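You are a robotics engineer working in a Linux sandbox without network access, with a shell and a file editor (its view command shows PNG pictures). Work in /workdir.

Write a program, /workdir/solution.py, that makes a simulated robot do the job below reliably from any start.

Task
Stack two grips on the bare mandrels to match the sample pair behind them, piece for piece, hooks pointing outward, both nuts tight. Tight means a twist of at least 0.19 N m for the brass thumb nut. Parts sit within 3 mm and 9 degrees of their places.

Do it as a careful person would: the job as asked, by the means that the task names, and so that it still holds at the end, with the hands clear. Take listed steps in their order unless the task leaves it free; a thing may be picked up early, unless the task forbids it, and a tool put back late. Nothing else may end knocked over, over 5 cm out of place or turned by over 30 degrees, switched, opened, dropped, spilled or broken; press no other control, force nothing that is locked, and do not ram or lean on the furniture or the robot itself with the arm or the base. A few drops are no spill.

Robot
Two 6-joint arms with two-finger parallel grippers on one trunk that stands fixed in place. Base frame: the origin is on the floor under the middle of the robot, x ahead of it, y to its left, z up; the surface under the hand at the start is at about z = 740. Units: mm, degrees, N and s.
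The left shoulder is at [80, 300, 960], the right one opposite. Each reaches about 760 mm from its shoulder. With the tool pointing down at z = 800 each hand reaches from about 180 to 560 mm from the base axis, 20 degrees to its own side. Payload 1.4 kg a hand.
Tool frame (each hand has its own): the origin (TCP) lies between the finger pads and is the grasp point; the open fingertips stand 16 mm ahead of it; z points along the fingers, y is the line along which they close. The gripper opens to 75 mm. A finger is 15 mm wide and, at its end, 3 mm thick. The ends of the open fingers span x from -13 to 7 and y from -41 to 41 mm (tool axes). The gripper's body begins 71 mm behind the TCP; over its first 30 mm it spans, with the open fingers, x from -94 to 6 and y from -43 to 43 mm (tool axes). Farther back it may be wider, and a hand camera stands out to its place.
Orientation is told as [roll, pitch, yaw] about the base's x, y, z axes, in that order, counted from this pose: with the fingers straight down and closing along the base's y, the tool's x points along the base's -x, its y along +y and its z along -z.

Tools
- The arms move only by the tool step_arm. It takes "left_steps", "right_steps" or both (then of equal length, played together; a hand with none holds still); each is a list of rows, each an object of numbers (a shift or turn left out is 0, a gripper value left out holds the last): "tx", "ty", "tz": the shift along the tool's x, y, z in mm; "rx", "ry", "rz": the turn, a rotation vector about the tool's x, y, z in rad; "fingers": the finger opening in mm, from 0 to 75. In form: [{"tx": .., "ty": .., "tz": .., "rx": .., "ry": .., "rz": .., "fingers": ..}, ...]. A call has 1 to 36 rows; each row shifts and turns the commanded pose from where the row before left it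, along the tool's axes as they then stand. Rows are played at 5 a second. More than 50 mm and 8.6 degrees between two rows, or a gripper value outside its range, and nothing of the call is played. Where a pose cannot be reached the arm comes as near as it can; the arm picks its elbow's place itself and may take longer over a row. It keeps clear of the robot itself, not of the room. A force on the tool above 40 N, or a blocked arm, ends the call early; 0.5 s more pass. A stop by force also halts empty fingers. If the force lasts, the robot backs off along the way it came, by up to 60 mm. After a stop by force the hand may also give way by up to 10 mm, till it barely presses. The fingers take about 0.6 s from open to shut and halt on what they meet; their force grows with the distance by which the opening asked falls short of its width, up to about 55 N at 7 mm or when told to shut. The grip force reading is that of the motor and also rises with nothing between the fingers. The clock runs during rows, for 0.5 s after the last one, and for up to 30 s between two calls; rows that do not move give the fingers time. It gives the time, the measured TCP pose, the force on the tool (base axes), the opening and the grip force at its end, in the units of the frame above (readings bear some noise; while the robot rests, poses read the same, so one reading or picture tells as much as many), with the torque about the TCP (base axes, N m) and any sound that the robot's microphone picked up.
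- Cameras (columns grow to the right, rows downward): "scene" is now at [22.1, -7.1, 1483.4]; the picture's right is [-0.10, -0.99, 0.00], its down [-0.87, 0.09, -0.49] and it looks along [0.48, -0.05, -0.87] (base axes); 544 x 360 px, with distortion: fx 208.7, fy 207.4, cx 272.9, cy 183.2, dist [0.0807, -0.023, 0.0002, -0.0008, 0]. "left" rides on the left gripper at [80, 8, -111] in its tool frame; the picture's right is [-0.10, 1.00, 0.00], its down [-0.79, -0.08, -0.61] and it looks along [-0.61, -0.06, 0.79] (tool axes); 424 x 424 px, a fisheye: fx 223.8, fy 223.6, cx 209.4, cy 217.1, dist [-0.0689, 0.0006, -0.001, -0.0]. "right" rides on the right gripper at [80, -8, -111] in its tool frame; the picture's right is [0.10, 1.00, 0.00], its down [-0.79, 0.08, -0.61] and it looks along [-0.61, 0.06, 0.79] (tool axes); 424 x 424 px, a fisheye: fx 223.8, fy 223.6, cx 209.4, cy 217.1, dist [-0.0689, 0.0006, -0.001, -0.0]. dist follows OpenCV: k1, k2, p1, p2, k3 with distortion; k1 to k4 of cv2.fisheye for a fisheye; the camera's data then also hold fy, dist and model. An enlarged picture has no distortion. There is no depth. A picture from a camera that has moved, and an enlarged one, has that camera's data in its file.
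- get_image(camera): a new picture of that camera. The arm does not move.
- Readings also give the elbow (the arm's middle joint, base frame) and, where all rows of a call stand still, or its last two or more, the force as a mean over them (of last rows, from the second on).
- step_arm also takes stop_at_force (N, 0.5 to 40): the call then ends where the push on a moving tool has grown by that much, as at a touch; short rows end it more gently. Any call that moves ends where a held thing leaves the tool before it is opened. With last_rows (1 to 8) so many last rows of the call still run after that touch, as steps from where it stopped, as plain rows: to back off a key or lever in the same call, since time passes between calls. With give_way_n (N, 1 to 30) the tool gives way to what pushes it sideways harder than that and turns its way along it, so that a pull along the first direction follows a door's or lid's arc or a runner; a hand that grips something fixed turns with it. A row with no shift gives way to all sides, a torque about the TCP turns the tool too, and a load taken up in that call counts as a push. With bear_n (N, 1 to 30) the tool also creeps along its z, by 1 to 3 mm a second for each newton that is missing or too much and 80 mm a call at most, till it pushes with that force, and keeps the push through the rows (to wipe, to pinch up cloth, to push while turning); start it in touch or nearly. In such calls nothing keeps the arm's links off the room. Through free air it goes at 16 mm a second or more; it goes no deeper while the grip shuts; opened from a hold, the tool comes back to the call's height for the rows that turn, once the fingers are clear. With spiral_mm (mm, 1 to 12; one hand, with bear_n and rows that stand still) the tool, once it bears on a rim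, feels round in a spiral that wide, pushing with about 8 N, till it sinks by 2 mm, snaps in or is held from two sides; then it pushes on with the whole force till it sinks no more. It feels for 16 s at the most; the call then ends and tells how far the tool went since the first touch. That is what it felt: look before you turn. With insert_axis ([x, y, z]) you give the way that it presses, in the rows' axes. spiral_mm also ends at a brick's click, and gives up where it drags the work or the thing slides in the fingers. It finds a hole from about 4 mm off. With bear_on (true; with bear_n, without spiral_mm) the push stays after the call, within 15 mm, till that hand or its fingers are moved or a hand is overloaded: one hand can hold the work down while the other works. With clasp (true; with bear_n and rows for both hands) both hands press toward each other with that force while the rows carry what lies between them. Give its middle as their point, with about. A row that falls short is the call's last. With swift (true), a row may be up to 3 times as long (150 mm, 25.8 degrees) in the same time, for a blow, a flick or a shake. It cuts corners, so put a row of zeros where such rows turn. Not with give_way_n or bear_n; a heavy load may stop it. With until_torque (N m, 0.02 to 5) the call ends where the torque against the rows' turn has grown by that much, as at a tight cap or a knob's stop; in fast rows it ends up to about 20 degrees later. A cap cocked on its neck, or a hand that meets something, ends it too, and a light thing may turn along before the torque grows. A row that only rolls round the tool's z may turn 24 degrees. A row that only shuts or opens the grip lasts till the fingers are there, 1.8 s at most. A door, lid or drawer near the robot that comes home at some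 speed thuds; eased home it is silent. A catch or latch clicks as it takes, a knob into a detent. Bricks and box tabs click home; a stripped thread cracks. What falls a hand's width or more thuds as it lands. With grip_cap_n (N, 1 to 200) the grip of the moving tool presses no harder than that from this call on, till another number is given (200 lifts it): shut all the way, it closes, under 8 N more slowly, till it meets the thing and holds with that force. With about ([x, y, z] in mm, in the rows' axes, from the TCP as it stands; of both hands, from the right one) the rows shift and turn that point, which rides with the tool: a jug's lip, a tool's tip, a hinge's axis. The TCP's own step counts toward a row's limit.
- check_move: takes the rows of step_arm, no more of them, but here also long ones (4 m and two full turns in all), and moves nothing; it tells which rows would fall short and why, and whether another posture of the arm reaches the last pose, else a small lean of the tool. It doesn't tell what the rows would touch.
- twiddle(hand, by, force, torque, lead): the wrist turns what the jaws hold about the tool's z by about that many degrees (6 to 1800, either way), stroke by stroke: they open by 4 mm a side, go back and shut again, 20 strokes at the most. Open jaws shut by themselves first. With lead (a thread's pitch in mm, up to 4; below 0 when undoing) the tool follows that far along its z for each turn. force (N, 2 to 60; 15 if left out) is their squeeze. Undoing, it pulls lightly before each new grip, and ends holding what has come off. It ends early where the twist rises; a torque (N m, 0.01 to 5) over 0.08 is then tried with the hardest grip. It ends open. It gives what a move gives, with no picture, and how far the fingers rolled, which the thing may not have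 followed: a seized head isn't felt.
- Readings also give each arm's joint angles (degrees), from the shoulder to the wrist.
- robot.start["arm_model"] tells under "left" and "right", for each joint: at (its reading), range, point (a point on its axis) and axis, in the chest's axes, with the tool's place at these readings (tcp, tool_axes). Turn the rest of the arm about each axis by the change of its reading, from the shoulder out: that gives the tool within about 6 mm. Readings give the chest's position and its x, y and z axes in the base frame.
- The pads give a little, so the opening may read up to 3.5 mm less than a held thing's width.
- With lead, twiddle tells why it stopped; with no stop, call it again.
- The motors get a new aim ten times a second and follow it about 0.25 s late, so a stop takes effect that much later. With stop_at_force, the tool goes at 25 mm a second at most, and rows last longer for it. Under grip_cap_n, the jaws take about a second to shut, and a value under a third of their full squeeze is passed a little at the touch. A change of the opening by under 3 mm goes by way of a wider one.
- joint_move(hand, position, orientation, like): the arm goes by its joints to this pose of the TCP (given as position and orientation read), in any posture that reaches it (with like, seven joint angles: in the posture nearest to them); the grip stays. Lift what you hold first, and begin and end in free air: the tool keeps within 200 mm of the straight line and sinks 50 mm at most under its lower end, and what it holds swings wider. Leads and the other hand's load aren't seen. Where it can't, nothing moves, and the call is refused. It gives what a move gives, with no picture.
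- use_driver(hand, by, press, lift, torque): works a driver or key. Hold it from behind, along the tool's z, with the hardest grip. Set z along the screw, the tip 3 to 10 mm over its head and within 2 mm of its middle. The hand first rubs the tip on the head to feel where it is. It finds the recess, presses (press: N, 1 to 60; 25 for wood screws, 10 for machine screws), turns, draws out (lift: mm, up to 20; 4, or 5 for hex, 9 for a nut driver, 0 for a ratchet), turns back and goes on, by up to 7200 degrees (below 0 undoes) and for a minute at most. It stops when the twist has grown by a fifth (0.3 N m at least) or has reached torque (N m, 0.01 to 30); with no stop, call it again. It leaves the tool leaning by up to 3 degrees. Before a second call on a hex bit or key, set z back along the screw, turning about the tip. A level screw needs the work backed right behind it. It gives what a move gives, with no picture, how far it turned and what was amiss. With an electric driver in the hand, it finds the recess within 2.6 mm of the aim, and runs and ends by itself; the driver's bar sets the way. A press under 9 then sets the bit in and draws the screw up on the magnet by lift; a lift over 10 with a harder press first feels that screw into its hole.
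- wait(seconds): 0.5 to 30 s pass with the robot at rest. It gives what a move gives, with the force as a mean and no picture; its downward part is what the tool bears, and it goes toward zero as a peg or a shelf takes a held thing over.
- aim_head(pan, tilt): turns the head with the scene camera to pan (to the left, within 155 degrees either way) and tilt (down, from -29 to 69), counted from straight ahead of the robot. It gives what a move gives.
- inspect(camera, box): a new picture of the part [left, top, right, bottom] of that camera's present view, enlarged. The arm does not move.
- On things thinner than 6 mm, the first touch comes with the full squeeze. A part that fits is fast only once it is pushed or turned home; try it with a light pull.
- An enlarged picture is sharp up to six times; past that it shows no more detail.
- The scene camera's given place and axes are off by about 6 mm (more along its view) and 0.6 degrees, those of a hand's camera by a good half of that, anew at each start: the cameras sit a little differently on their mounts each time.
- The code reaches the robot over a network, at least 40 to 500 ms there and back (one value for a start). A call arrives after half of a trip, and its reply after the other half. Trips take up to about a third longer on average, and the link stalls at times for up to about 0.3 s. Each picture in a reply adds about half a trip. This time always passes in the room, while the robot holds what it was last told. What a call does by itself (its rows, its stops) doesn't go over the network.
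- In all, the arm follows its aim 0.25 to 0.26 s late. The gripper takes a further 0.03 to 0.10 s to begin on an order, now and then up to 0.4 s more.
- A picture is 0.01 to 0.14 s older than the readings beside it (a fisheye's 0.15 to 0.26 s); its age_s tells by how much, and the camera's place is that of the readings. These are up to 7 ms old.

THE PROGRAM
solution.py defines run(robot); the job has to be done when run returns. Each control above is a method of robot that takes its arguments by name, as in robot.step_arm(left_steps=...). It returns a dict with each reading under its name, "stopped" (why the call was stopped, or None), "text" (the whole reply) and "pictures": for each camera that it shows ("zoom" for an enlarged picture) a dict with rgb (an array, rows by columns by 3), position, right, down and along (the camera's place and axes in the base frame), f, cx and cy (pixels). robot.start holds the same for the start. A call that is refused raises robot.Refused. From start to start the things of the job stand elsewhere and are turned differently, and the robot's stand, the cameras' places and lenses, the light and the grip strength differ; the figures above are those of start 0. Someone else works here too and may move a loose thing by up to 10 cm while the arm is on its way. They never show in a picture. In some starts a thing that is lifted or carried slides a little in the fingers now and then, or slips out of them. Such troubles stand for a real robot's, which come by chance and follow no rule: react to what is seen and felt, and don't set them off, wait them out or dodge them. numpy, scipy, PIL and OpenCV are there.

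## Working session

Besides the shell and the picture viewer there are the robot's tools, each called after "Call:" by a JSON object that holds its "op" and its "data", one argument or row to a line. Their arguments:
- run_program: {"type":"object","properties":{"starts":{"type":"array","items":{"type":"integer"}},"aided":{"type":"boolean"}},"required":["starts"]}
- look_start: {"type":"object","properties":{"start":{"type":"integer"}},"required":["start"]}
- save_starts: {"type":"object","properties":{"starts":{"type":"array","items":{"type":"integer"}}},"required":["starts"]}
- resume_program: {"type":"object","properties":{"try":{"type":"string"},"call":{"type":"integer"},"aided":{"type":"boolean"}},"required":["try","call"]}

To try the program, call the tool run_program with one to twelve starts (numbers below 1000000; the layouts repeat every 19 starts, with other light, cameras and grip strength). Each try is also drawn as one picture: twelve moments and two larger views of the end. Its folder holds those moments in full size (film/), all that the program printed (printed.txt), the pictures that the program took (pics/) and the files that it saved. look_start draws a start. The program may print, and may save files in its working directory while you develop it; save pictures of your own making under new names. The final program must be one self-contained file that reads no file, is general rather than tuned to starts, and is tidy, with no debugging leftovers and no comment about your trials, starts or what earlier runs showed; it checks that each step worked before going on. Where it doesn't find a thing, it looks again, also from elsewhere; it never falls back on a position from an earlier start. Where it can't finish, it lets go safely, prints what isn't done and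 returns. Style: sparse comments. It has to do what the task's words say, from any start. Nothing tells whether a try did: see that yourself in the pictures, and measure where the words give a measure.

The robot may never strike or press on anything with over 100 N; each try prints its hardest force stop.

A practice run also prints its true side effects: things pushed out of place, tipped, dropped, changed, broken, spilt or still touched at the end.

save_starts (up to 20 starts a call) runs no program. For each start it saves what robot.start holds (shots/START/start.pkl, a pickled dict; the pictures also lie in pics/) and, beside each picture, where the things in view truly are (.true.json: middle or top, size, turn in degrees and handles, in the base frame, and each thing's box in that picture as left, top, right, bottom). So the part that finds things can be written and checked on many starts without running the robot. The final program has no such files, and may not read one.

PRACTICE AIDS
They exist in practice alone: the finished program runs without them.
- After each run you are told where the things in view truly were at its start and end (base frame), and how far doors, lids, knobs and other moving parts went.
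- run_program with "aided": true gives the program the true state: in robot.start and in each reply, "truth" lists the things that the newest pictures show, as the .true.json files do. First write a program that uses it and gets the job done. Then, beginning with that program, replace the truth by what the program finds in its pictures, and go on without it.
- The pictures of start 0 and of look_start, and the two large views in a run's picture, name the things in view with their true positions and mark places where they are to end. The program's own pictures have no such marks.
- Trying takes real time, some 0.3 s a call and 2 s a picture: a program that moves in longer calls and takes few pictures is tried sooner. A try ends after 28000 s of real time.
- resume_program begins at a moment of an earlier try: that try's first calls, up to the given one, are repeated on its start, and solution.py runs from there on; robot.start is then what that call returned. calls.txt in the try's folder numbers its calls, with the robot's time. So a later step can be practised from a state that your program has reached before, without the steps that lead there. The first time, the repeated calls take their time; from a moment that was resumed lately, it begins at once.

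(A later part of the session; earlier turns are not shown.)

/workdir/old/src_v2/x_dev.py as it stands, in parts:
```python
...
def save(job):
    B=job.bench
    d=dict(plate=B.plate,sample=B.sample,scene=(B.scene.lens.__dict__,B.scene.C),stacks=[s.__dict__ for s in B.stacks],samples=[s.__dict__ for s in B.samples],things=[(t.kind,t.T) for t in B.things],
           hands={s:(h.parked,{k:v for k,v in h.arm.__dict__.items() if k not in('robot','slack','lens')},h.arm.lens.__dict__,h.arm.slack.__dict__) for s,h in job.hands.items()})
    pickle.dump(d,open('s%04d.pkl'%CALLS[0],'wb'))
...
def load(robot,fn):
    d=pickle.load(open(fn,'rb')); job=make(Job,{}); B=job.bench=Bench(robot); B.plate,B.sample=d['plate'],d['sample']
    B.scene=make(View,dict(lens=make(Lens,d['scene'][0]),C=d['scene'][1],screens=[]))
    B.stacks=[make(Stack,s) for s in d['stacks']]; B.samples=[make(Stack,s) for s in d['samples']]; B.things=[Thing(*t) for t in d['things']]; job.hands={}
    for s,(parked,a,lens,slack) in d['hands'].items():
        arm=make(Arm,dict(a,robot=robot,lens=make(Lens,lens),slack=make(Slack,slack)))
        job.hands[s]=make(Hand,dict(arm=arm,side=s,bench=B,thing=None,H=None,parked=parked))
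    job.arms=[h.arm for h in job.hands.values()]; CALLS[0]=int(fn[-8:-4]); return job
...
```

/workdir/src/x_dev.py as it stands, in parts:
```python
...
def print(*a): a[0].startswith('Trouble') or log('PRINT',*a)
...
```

View /tmp/incid.png

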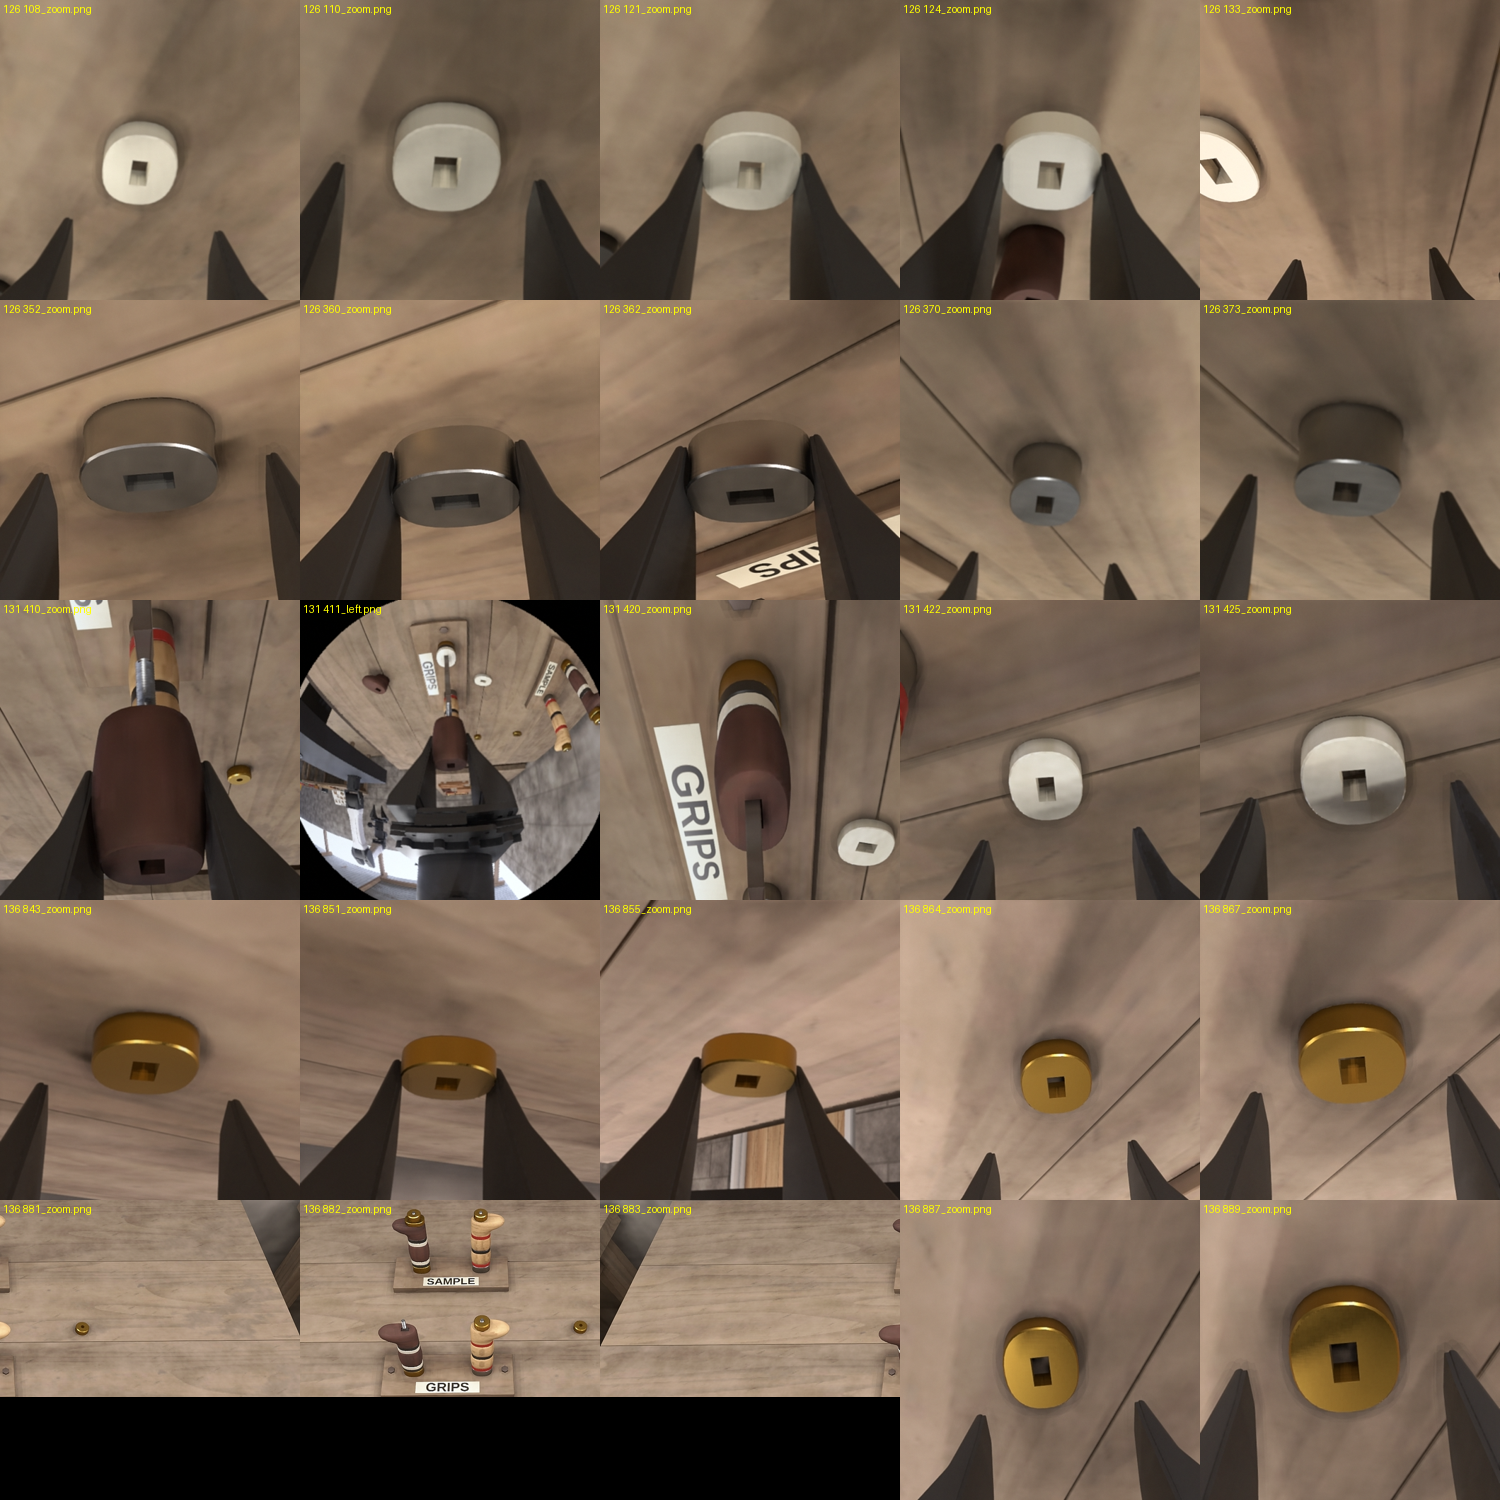

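```bash
cd /workdir; sed -n 2040,2345p solution.py
```

```text
        if not self.sink(stack, enough + 11, enough, [(0, 4), (0, -4), (5, 7), (-5, -7), (-9, 0), (9, 0)]):
            return False
        if enough == 31:
            self.tips_found[stack.side].append(self.off_tip(stack)[:2])
        return depth < 45 or self.sink(stack, depth + 2, enough, step=7.0)

    def thread(self, stack):
        """Thread the held thing onto the stack; tell whether that could be done from this grasp."""
        arm, bench = self.arm, self.bench
        cost, yaw, depth = threading(bench.room(None, stack), arm, stack, self.thing, self.H)
        if cost == NO_WAY:
            return False
        stack.nut_gap = 6.0
        hover = self.over(stack, yaw, HOVER)
        self.travel(hover)
        self.way_out = [hover, hover]
        try:
            if not self.lower_onto(stack, yaw, depth):
                return False
        except Trouble:
            arm.play([arm.aim] * 2)
            if self.holds():
                raise
        thing = self.let_go()
        self.leave()
        body, T = stack.piece(stack.count)
        if bench.next_piece_gain(arm.zoom(apply(T, body.points.mean(0)), 45), stack) < 0:
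            raise Trouble(f"the {thing.name} is not seen on its mandrel")
        stack.count += 1
        return True

    def turn_nut(self, stack, lean, first, last, step, **options):
        path = [nut_grip(stack, h, lean) for h in np.linspace(first, last, math.ceil(abs(last - first) / step) + 1)]
        return self.arm.follow(path[1:], **options)

    def shut_at(self, G, T, grip):
        """Shut the fingers at G on the piece at T; that frees the joints, so the aim must not lie off G."""
        arm = self.arm
        self.sure(arm.settle(G, (1.5, 1.5, 2), 4, inv(G) @ T) or arm.follow([G]) or arm.set_fingers(0, grip_cap_n=grip))

    def take_nut(self, stack, lean, heading, grip):
        """Shut the fingers on the nut, anew if they miss it or come too near the piece under it."""
        arm, lift = self.arm, 0.0
        for _ in range(5):
            G = nut_grip(stack, heading, lean)
            self.shut_at(shifted(G, lift * UP), stack.piece(-1)[1], grip)
            if abs(arm.width - NUT_WIDTH) > 3:
                stack.nut_gap += math.copysign(2.5, arm.width - NUT_WIDTH)
            elif G[2, 3] - arm.T[2, 3] > max(stack.nut_gap, 0) + 1.5:
                lift += 0.8
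            else:
                return
            self.sure(arm.set_fingers(NUT_OPENING) or arm.follow([shifted(G, z * UP) for z in (5, lift)]))
        raise Trouble("the fingers get no good hold of the nut")

    def turn_back(self, stack, lean, first):
        arm, heading = self.arm, heading_of(self.arm.T)
        stack.nut_gap = max(stack.nut_gap - (first - heading) / 360, 0)
        self.sure(arm.set_fingers(NUT_OPENING))
        if not arm.aim_known:
            arm.jump(arm.T)
        self.sure(self.turn_nut(stack, lean, heading, first, 8))

    def stroke(self, stack, lean, first, last):
        """Turn the nut on from the first heading to the last; tell whether it seems to resist."""
        self.take_nut(stack, lean, first, 40)
        stop = self.turn_nut(stack, lean, first, last, 7, until_torque=0.35)
        resists = "torque" in (stop or "") or self.arm.torque[2] > 0.28
        self.turn_back(stack, lean, first)
        return resists

    def withstands(self, stack, lean, first):
        """Turn the nut with the hardest grip; tell whether that takes the twist of a tight one."""
        self.take_nut(stack, lean, first, 200)
        headings, twists = range(first, first - 36, -6), []
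        for heading in headings:
            if self.turn_nut(stack, lean, heading, heading - 6, 7):
                break
            twists.append(self.arm.torque[2])
        self.turn_back(stack, lean, first)
        return len(twists) == len(headings) and np.mean(twists[1:]) > TIGHT

    def tighten(self, stack, lean, first, last):
        """Run the nut down stroke by stroke, till it has three times in a row withstood the hardest grip."""
        arm, middle, proofs = self.arm, (first + last) / 2, 0
        arm.opening = NUT_OPENING
        self.travel(off_nut(stack, middle, lean))
        self.bench.sight_fixture(arm)
        self.way_out = [off_nut(stack, middle, lean)]
        self.sure(arm.correct(nut_grip(stack, middle, lean)) or self.turn_nut(stack, lean, middle, first, 8))
        for _ in range(int(4000 / (first - last))):
            if proofs or self.stroke(stack, lean, first, last):
                proofs = proofs + 1 if self.withstands(stack, lean, first) else 0
            if proofs == 3:
                break
        self.sure(self.turn_nut(stack, lean, first, middle, 8))
        self.leave()
        if proofs < 3:
            raise Trouble(f"the {stack.side} nut does not get tight")
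        self.bench.sight_skew(arm, stack)

    def straighten(self, stack, lean):
        """Turn the ring under the nut back to its place."""
        arm, ring = self.arm, Thing(stack.kinds[-2], stack.piece(-2)[1])
        G, home = (grip_pose(ring, ring.T @ at(yaw=a), -90 * SIDES[stack.side], lean, 4.0) for a in (stack.skew, 0))
        arm.opening = wide = span(ring, inv(home) @ ring.T) + 16
        self.travel(off_nut(stack, heading_of(G), lean))
        self.way_out = [off_nut(stack, heading_of(home), lean)]
        self.sure(arm.correct(G))
        self.shut_at(G, ring.T, 200)
        self.sure(arm.correct(home) or arm.set_fingers(wide))
        self.leave()

    def screw(self, stack, lean, first, last):
        """Tighten the nut; if a ring under it has gone round with it, turn that back and tighten again."""
        self.tighten(stack, lean, first, last)
        for _ in range(3):
            if abs(stack.skew) > MOST_SKEW:
                self.straighten(stack, lean)
                self.tighten(stack, lean, first, last)
        stack.tight = True


class Job:
    def __init__(self, robot):
        self.bench = Bench(robot)
        self.hands = {side: Hand(robot, side, self.bench) for side in SIDES}
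        self.arms = [hand.arm for hand in self.hands.values()]

    def use(self, arm=None):
        """Park the hands, but for that of the given arm."""
        for hand in self.hands.values():
            if hand.arm is not arm:
                hand.park()
        return self.hands[arm.side] if arm else None

    def nearest(self, p):
        return self.use(self.hands["left" if p[1] > 0 else "right"].arm)

    def prepare(self):
        for hand in self.hands.values():
            hand.arm.find_fingers()
            hand.arm.jump(park_pose(hand.side))
            hand.parked = True
        if not any(self.bench.find_plates(*head) for head in ((0, 58), (20, 52), (-20, 52), (0, 45))):
            raise Trouble("the fixture and the sample were not found")
        views = self.bench.survey(False)
        for arm in self.arms:
            self.use(arm).get_bearings()
        self.bench.look_for_missing(itertools.chain(views, self.look_outs(self.bench.plate[:3, 3])))

    def look_outs(self, around):
        """Views of the bench from the hands, the first of them near a given point."""
        points = [apply(self.bench.plate, [x, y, 0]) for x in (-140, 30, 170) for y in range(-400, 401, 160)]
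        for p in sorted(points, key=lambda p: np.linalg.norm(p - around)):
            hand = self.nearest(p)
            hand.arm.opening, side = OPEN, hand.side
            if hand.go_near(pose(tool_axes(azimuth(side, p), 10), p - 50 * outward(side, p) + 220 * UP)):
                yield hand.arm.zoom(p, 170)

    def takers(self, thing):
        """The grasps that bring a thing, once it stands, straight to the stack that needs its kind soonest."""
        stacks = [s for s in self.bench.stacks if thing.kind in s.wanted]
        stack = min(stacks, key=lambda s: s.wanted.index(thing.kind), default=None)
        return direct_grasps(self.bench.room(thing, stack), self.arms, stack, thing) if stack else []

    def restaging(self, thing, takers):
        """The cheapest grasp for moving a thing to a better spot, and its cost."""
        bench, ways = self.bench, [(NO_WAY, None)]
        room, later = bench.room(thing), bench.room(thing, finished=True)
        for arm in self.arms:
            for cost, grasp in cheapest(any_grasps([arm], thing), lambda g: g.weigh(room)):
                ways.append((cost + 4 + put_down(later, bench.plate, arm, thing, grasp.H, takers)[0], grasp))
        return min(ways, key=lambda w: w[0])

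    def restage(self, thing):
        takers = self.takers(thing)
        cost, grasp = self.restaging(thing, takers)
        if cost < NO_WAY and self.use(grasp.arm).pick(grasp):
            self.use(grasp.arm).put(takers)
        return cost < NO_WAY

    def options(self, stack, thing):
        """The best way to start bringing a thing to a stack: its cost, the grasp, and who is to take over."""
        room = self.bench.room(thing)
        direct = direct_grasps(self.bench.room(thing, stack), self.arms, stack, thing)
        cost, grasp = (cheapest(direct if thing.upright else [], lambda g: g.weigh(room)) or [(NO_WAY, None)])[0]
        if cost > 5 + min((g.cost for g in direct), default=0):
            return min((cost, grasp, None), (*self.restaging(thing, direct), direct), key=lambda w: w[0])
        return cost, grasp, None

    def grasp_cost(self, thing, room, limit=NO_WAY):
        return (cheapest(any_grasps(self.arms, thing), lambda g: g.weigh(room), limit=limit) or [(NO_WAY,)])[0][0]

    def clear_early(self):
        """Move a thing that is on the fixture or that the growing stacks would put out of reach, if there is one."""
        bench = self.bench
        now, later = Room(bench.fixed()), Room(bench.fixed(finished=True))
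        for thing in bench.things:
            if lies_over(PLATE, [(PLATE, bench.plate)], thing.middle) and (self.restage(thing) or self.make_way(thing)):
                return True
            if thing.checked is not thing.T and np.linalg.norm((thing.T - bench.plate)[:2, 3]) < 260:
                cost = self.grasp_cost(thing, later, 16)
                if cost > 8 and cost > self.grasp_cost(thing, now, 16) + 5 and self.restage(thing):
                    return True
            thing.checked = thing.T
        return False

    def make_way(self, thing):
        """Move what hinders grasping a thing, or else draw the thing away; tell whether that was done."""
        bench = self.bench
        for other in sorted(bench.things, key=lambda t: np.linalg.norm(t.middle - thing.middle))[1:5]:
            room = Room(bench.fixed() + [(t.body, t.T) for t in bench.things if t not in (thing, other)])
            if self.grasp_cost(thing, room, 25) < NO_WAY and self.restage(other):
                return True
        way = drag_way(bench.room(thing), self.arms, thing)
        if way:
            self.use(way[0]).drag(thing, *way[1:])
        return way is not None

    def get_at(self, things):
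        """Do something about things none of which can be grasped."""
        if not any(self.make_way(thing) for thing in things):
            unsure = [thing for thing in things if not thing.sure]
            if not unsure:
                self.bench.forget(things[0])
                raise Trouble(f"there is no way to get the {things[0].name}")
            self.nearest(unsure[0].middle).look_at(unsure[0])

    def step(self):
        bench = self.bench
        for stack in bench.stacks:
            if not stack.wanted and not stack.tight:
                stroke = nut_stroke(bench.room(None, stack), self.arms, stack)
                if stroke is None:
                    raise Trouble(f"the {stack.side} nut cannot be turned")
                return self.use(stroke[0]).screw(stack, *stroke[1:])
        if self.clear_early():
            return None
        pairs = [(stack, thing) for stack in bench.stacks for thing in bench.things if stack.wanted[:1] == [thing.kind]]
        if not pairs:
            raise Trouble("the next piece is not to be seen")
        cost, grasp, takers, stack = min(((*self.options(*pair), pair[0]) for pair in pairs), key=lambda c: c[0])
        if cost == NO_WAY:
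            return self.get_at([thing for _, thing in pairs])
        hand = self.use(grasp.arm)
        if hand.pick(grasp) and (takers or not hand.thread(stack)):
            hand.put(takers or self.takers(hand.thing))
        return None

    def withdraw(self):
        """Empty the hands and take them out of the way."""
        for hand in self.hands.values():
            if not hand.parked:
                hand.arm.play([hand.arm.aim] * 2)
                if hand.holds():
                    hand.put(self.takers(hand.thing))
                else:
                    hand.let_go()
        self.use()

    def recover(self):
        around = next((hand.arm.T for hand in self.hands.values() if not hand.parked), self.bench.plate)[:3, 3]
        self.withdraw()
        self.bench.look_for_missing(itertools.chain(self.bench.survey(True), self.look_outs(around)))

    def attempt(self, action):
        """Tell whether an action went through without trouble."""
        try:
            action()
        except (Trouble, self.bench.robot.Refused) as trouble:
            print(f"Trouble: {trouble}.")
            return False
        return True

    def work(self):
        """Go on step by step till the job is done or too many troubles have come without headway."""
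        stacks, troubles, fine = self.bench.stacks, collections.Counter(), True
        for _ in range(250):
            headway = sum(stack.count + stack.tight for stack in stacks)
            if troubles[headway] == 12 or all(stack.tight for stack in stacks):
                break
            fine = self.attempt(self.step if fine else self.recover)
            troubles[headway] += not fine

    def report(self):
        for stack in self.bench.stacks:
            if stack.wanted:
                print(f"Not done: the {stack.side} grip lacks {', '.join(map(' '.join, stack.wanted))}.")
            elif not stack.tight:
                print(f"Not done: the {stack.side} nut is not tight.")
            elif abs(stack.skew) > MOST_SKEW:
                print(f"Not done: the ring under the {stack.side} nut looks turned by {abs(stack.skew):.0f} degrees.")
            elif not self.bench.looks_right(stack):
                print(f"The {stack.side} grip is stacked and tight, but could not be seen to match the sample.")


def run(robot):
    job = Job(robot)
    if not any(job.attempt(job.prepare) for _ in range(2)):
        print("Not done: nothing is stacked.")
        return
    job.work()
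    if not any(job.attempt(job.withdraw) for _ in range(4)):
        print("Not done: the hands are not clear.")
    job.report()
```

```bash
cd /workdir; python3 - <<'E'
import json,glob,os
for s,n in ((126,373),(131,425),(136,867),(136,889)):
    d=f'runs/056_start{s}'
    j=json.load(open(f'{d}/pics/{n}_zoom.json'))
    print(s,n,{k:v for k,v in j.items() if k in('t','time','position','age_s')})
    ps=sorted(glob.glob(d+'/pics/*.png'),key=lambda p:int(os.path.basename(p).split('_')[0]))
    print([os.path.basename(p) for p in ps if n-4<=int(os.path.basename(p).split('_')[0])<=n+16])
    calls=[l.split() for l in open(d+'/calls.txt')]
    k=0
    seq=[]
    for i,c in enumerate(calls):
        if c[-1]=='aim_head' and i>30 and i<len(calls)-8 and all(x[-1]!='aim_head' for x in calls[i-12:i]):
            print('  ',' '.join(f'{x[0]}:{x[1]}:{x[-1][:5]}' for x in calls[i-16:i+1]))
E
python3 - <<'E'
from PIL import Image
ims=[Image.open(f'/workdir/runs/056_start{s}/film.png').convert('RGB') for s in (127,134)]
print(ims[0].size)
w,h=ims[0].size
M=Image.new('RGB',(w,2*h))
for i,im in enumerate(ims): M.paste(im,(0,i*h))
M.thumbnail((1800,2000)); M.save('/tmp/two_films.png')
E
grep -n -E "open\(|pickle|truth|imwrite|\.save\(|start [0-9]|run [0-9]" solution.py; grep -n "^TIGHT" solution.py; cmp solution.py old/final_v5.py && echo unchanged
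```

```text
126 373 {'position': [300.5, -83.6, 817.1], 'age_s': 0.233}
['370_zoom.png', '373_zoom.png', '385_zoom.png', '386_zoom.png', '387_zoom.png', '388_zoom.png', '389_zoom.png']
131 425 {'position': [455.9, 48.6, 849.2], 'age_s': 0.213}
['422_zoom.png', '425_zoom.png', '434_zoom.png', '435_zoom.png', '437_zoom.png', '438_zoom.png', '439_zoom.png', '440_zoom.png']
136 867 {'position': [264.0, 122.9, 826.6], 'age_s': 0.197}
['864_zoom.png', '867_zoom.png', '878_zoom.png', '879_zoom.png', '880_zoom.png', '881_zoom.png', '882_zoom.png', '883_zoom.png']
136 889 {'position': [282.8, 104.5, 867.0], 'age_s': 0.165}
['887_zoom.png', '889_zoom.png', '899_zoom.png', '900_zoom.png', '901_zoom.png', '902_zoom.png', '903_zoom.png', '904_zoom.png']
(1280, 1000)
1601:TIGHT = 0.38        # N m as read: the twist asked for, the joints' friction and a margin
unchanged
```

View /tmp/two_films.png

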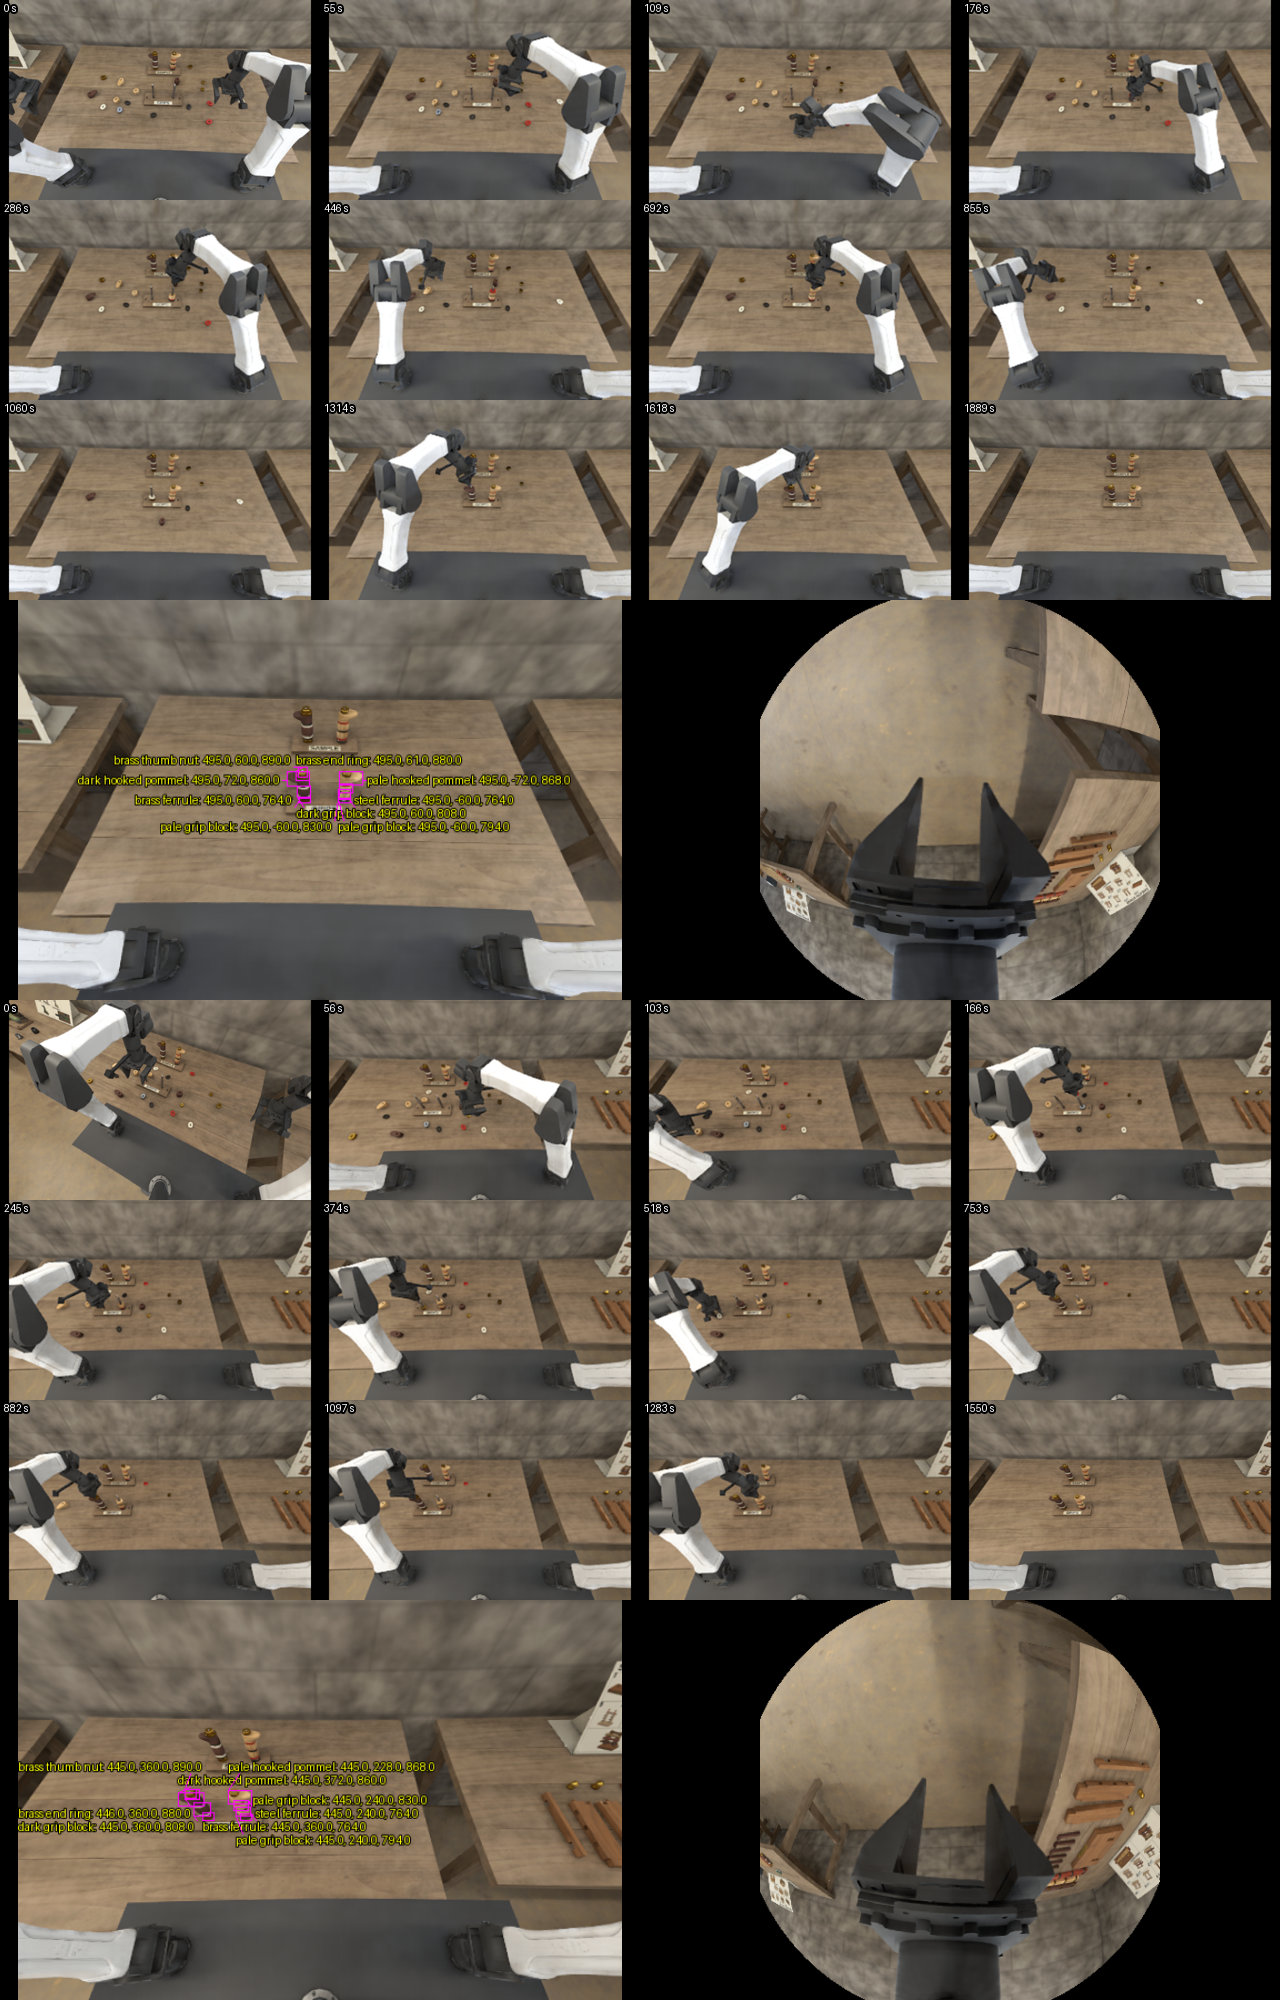

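```bash
cd /workdir; cmp solution.py old/final_v5.py && echo "solution.py is the version run on 126-137"; grep -l "Not done" runs/056_start*/printed.txt || echo "no try printed Not done"; grep -c "not where it was" runs/056_start*/printed.txt | grep -v ":0"
```

```text
solution.py is the version run on 126-137
no try printed Not done
runs/056_start126/printed.txt:1
runs/056_start127/printed.txt:3
runs/056_start130/printed.txt:1
runs/056_start132/printed.txt:1
runs/056_start137/printed.txt:2
```

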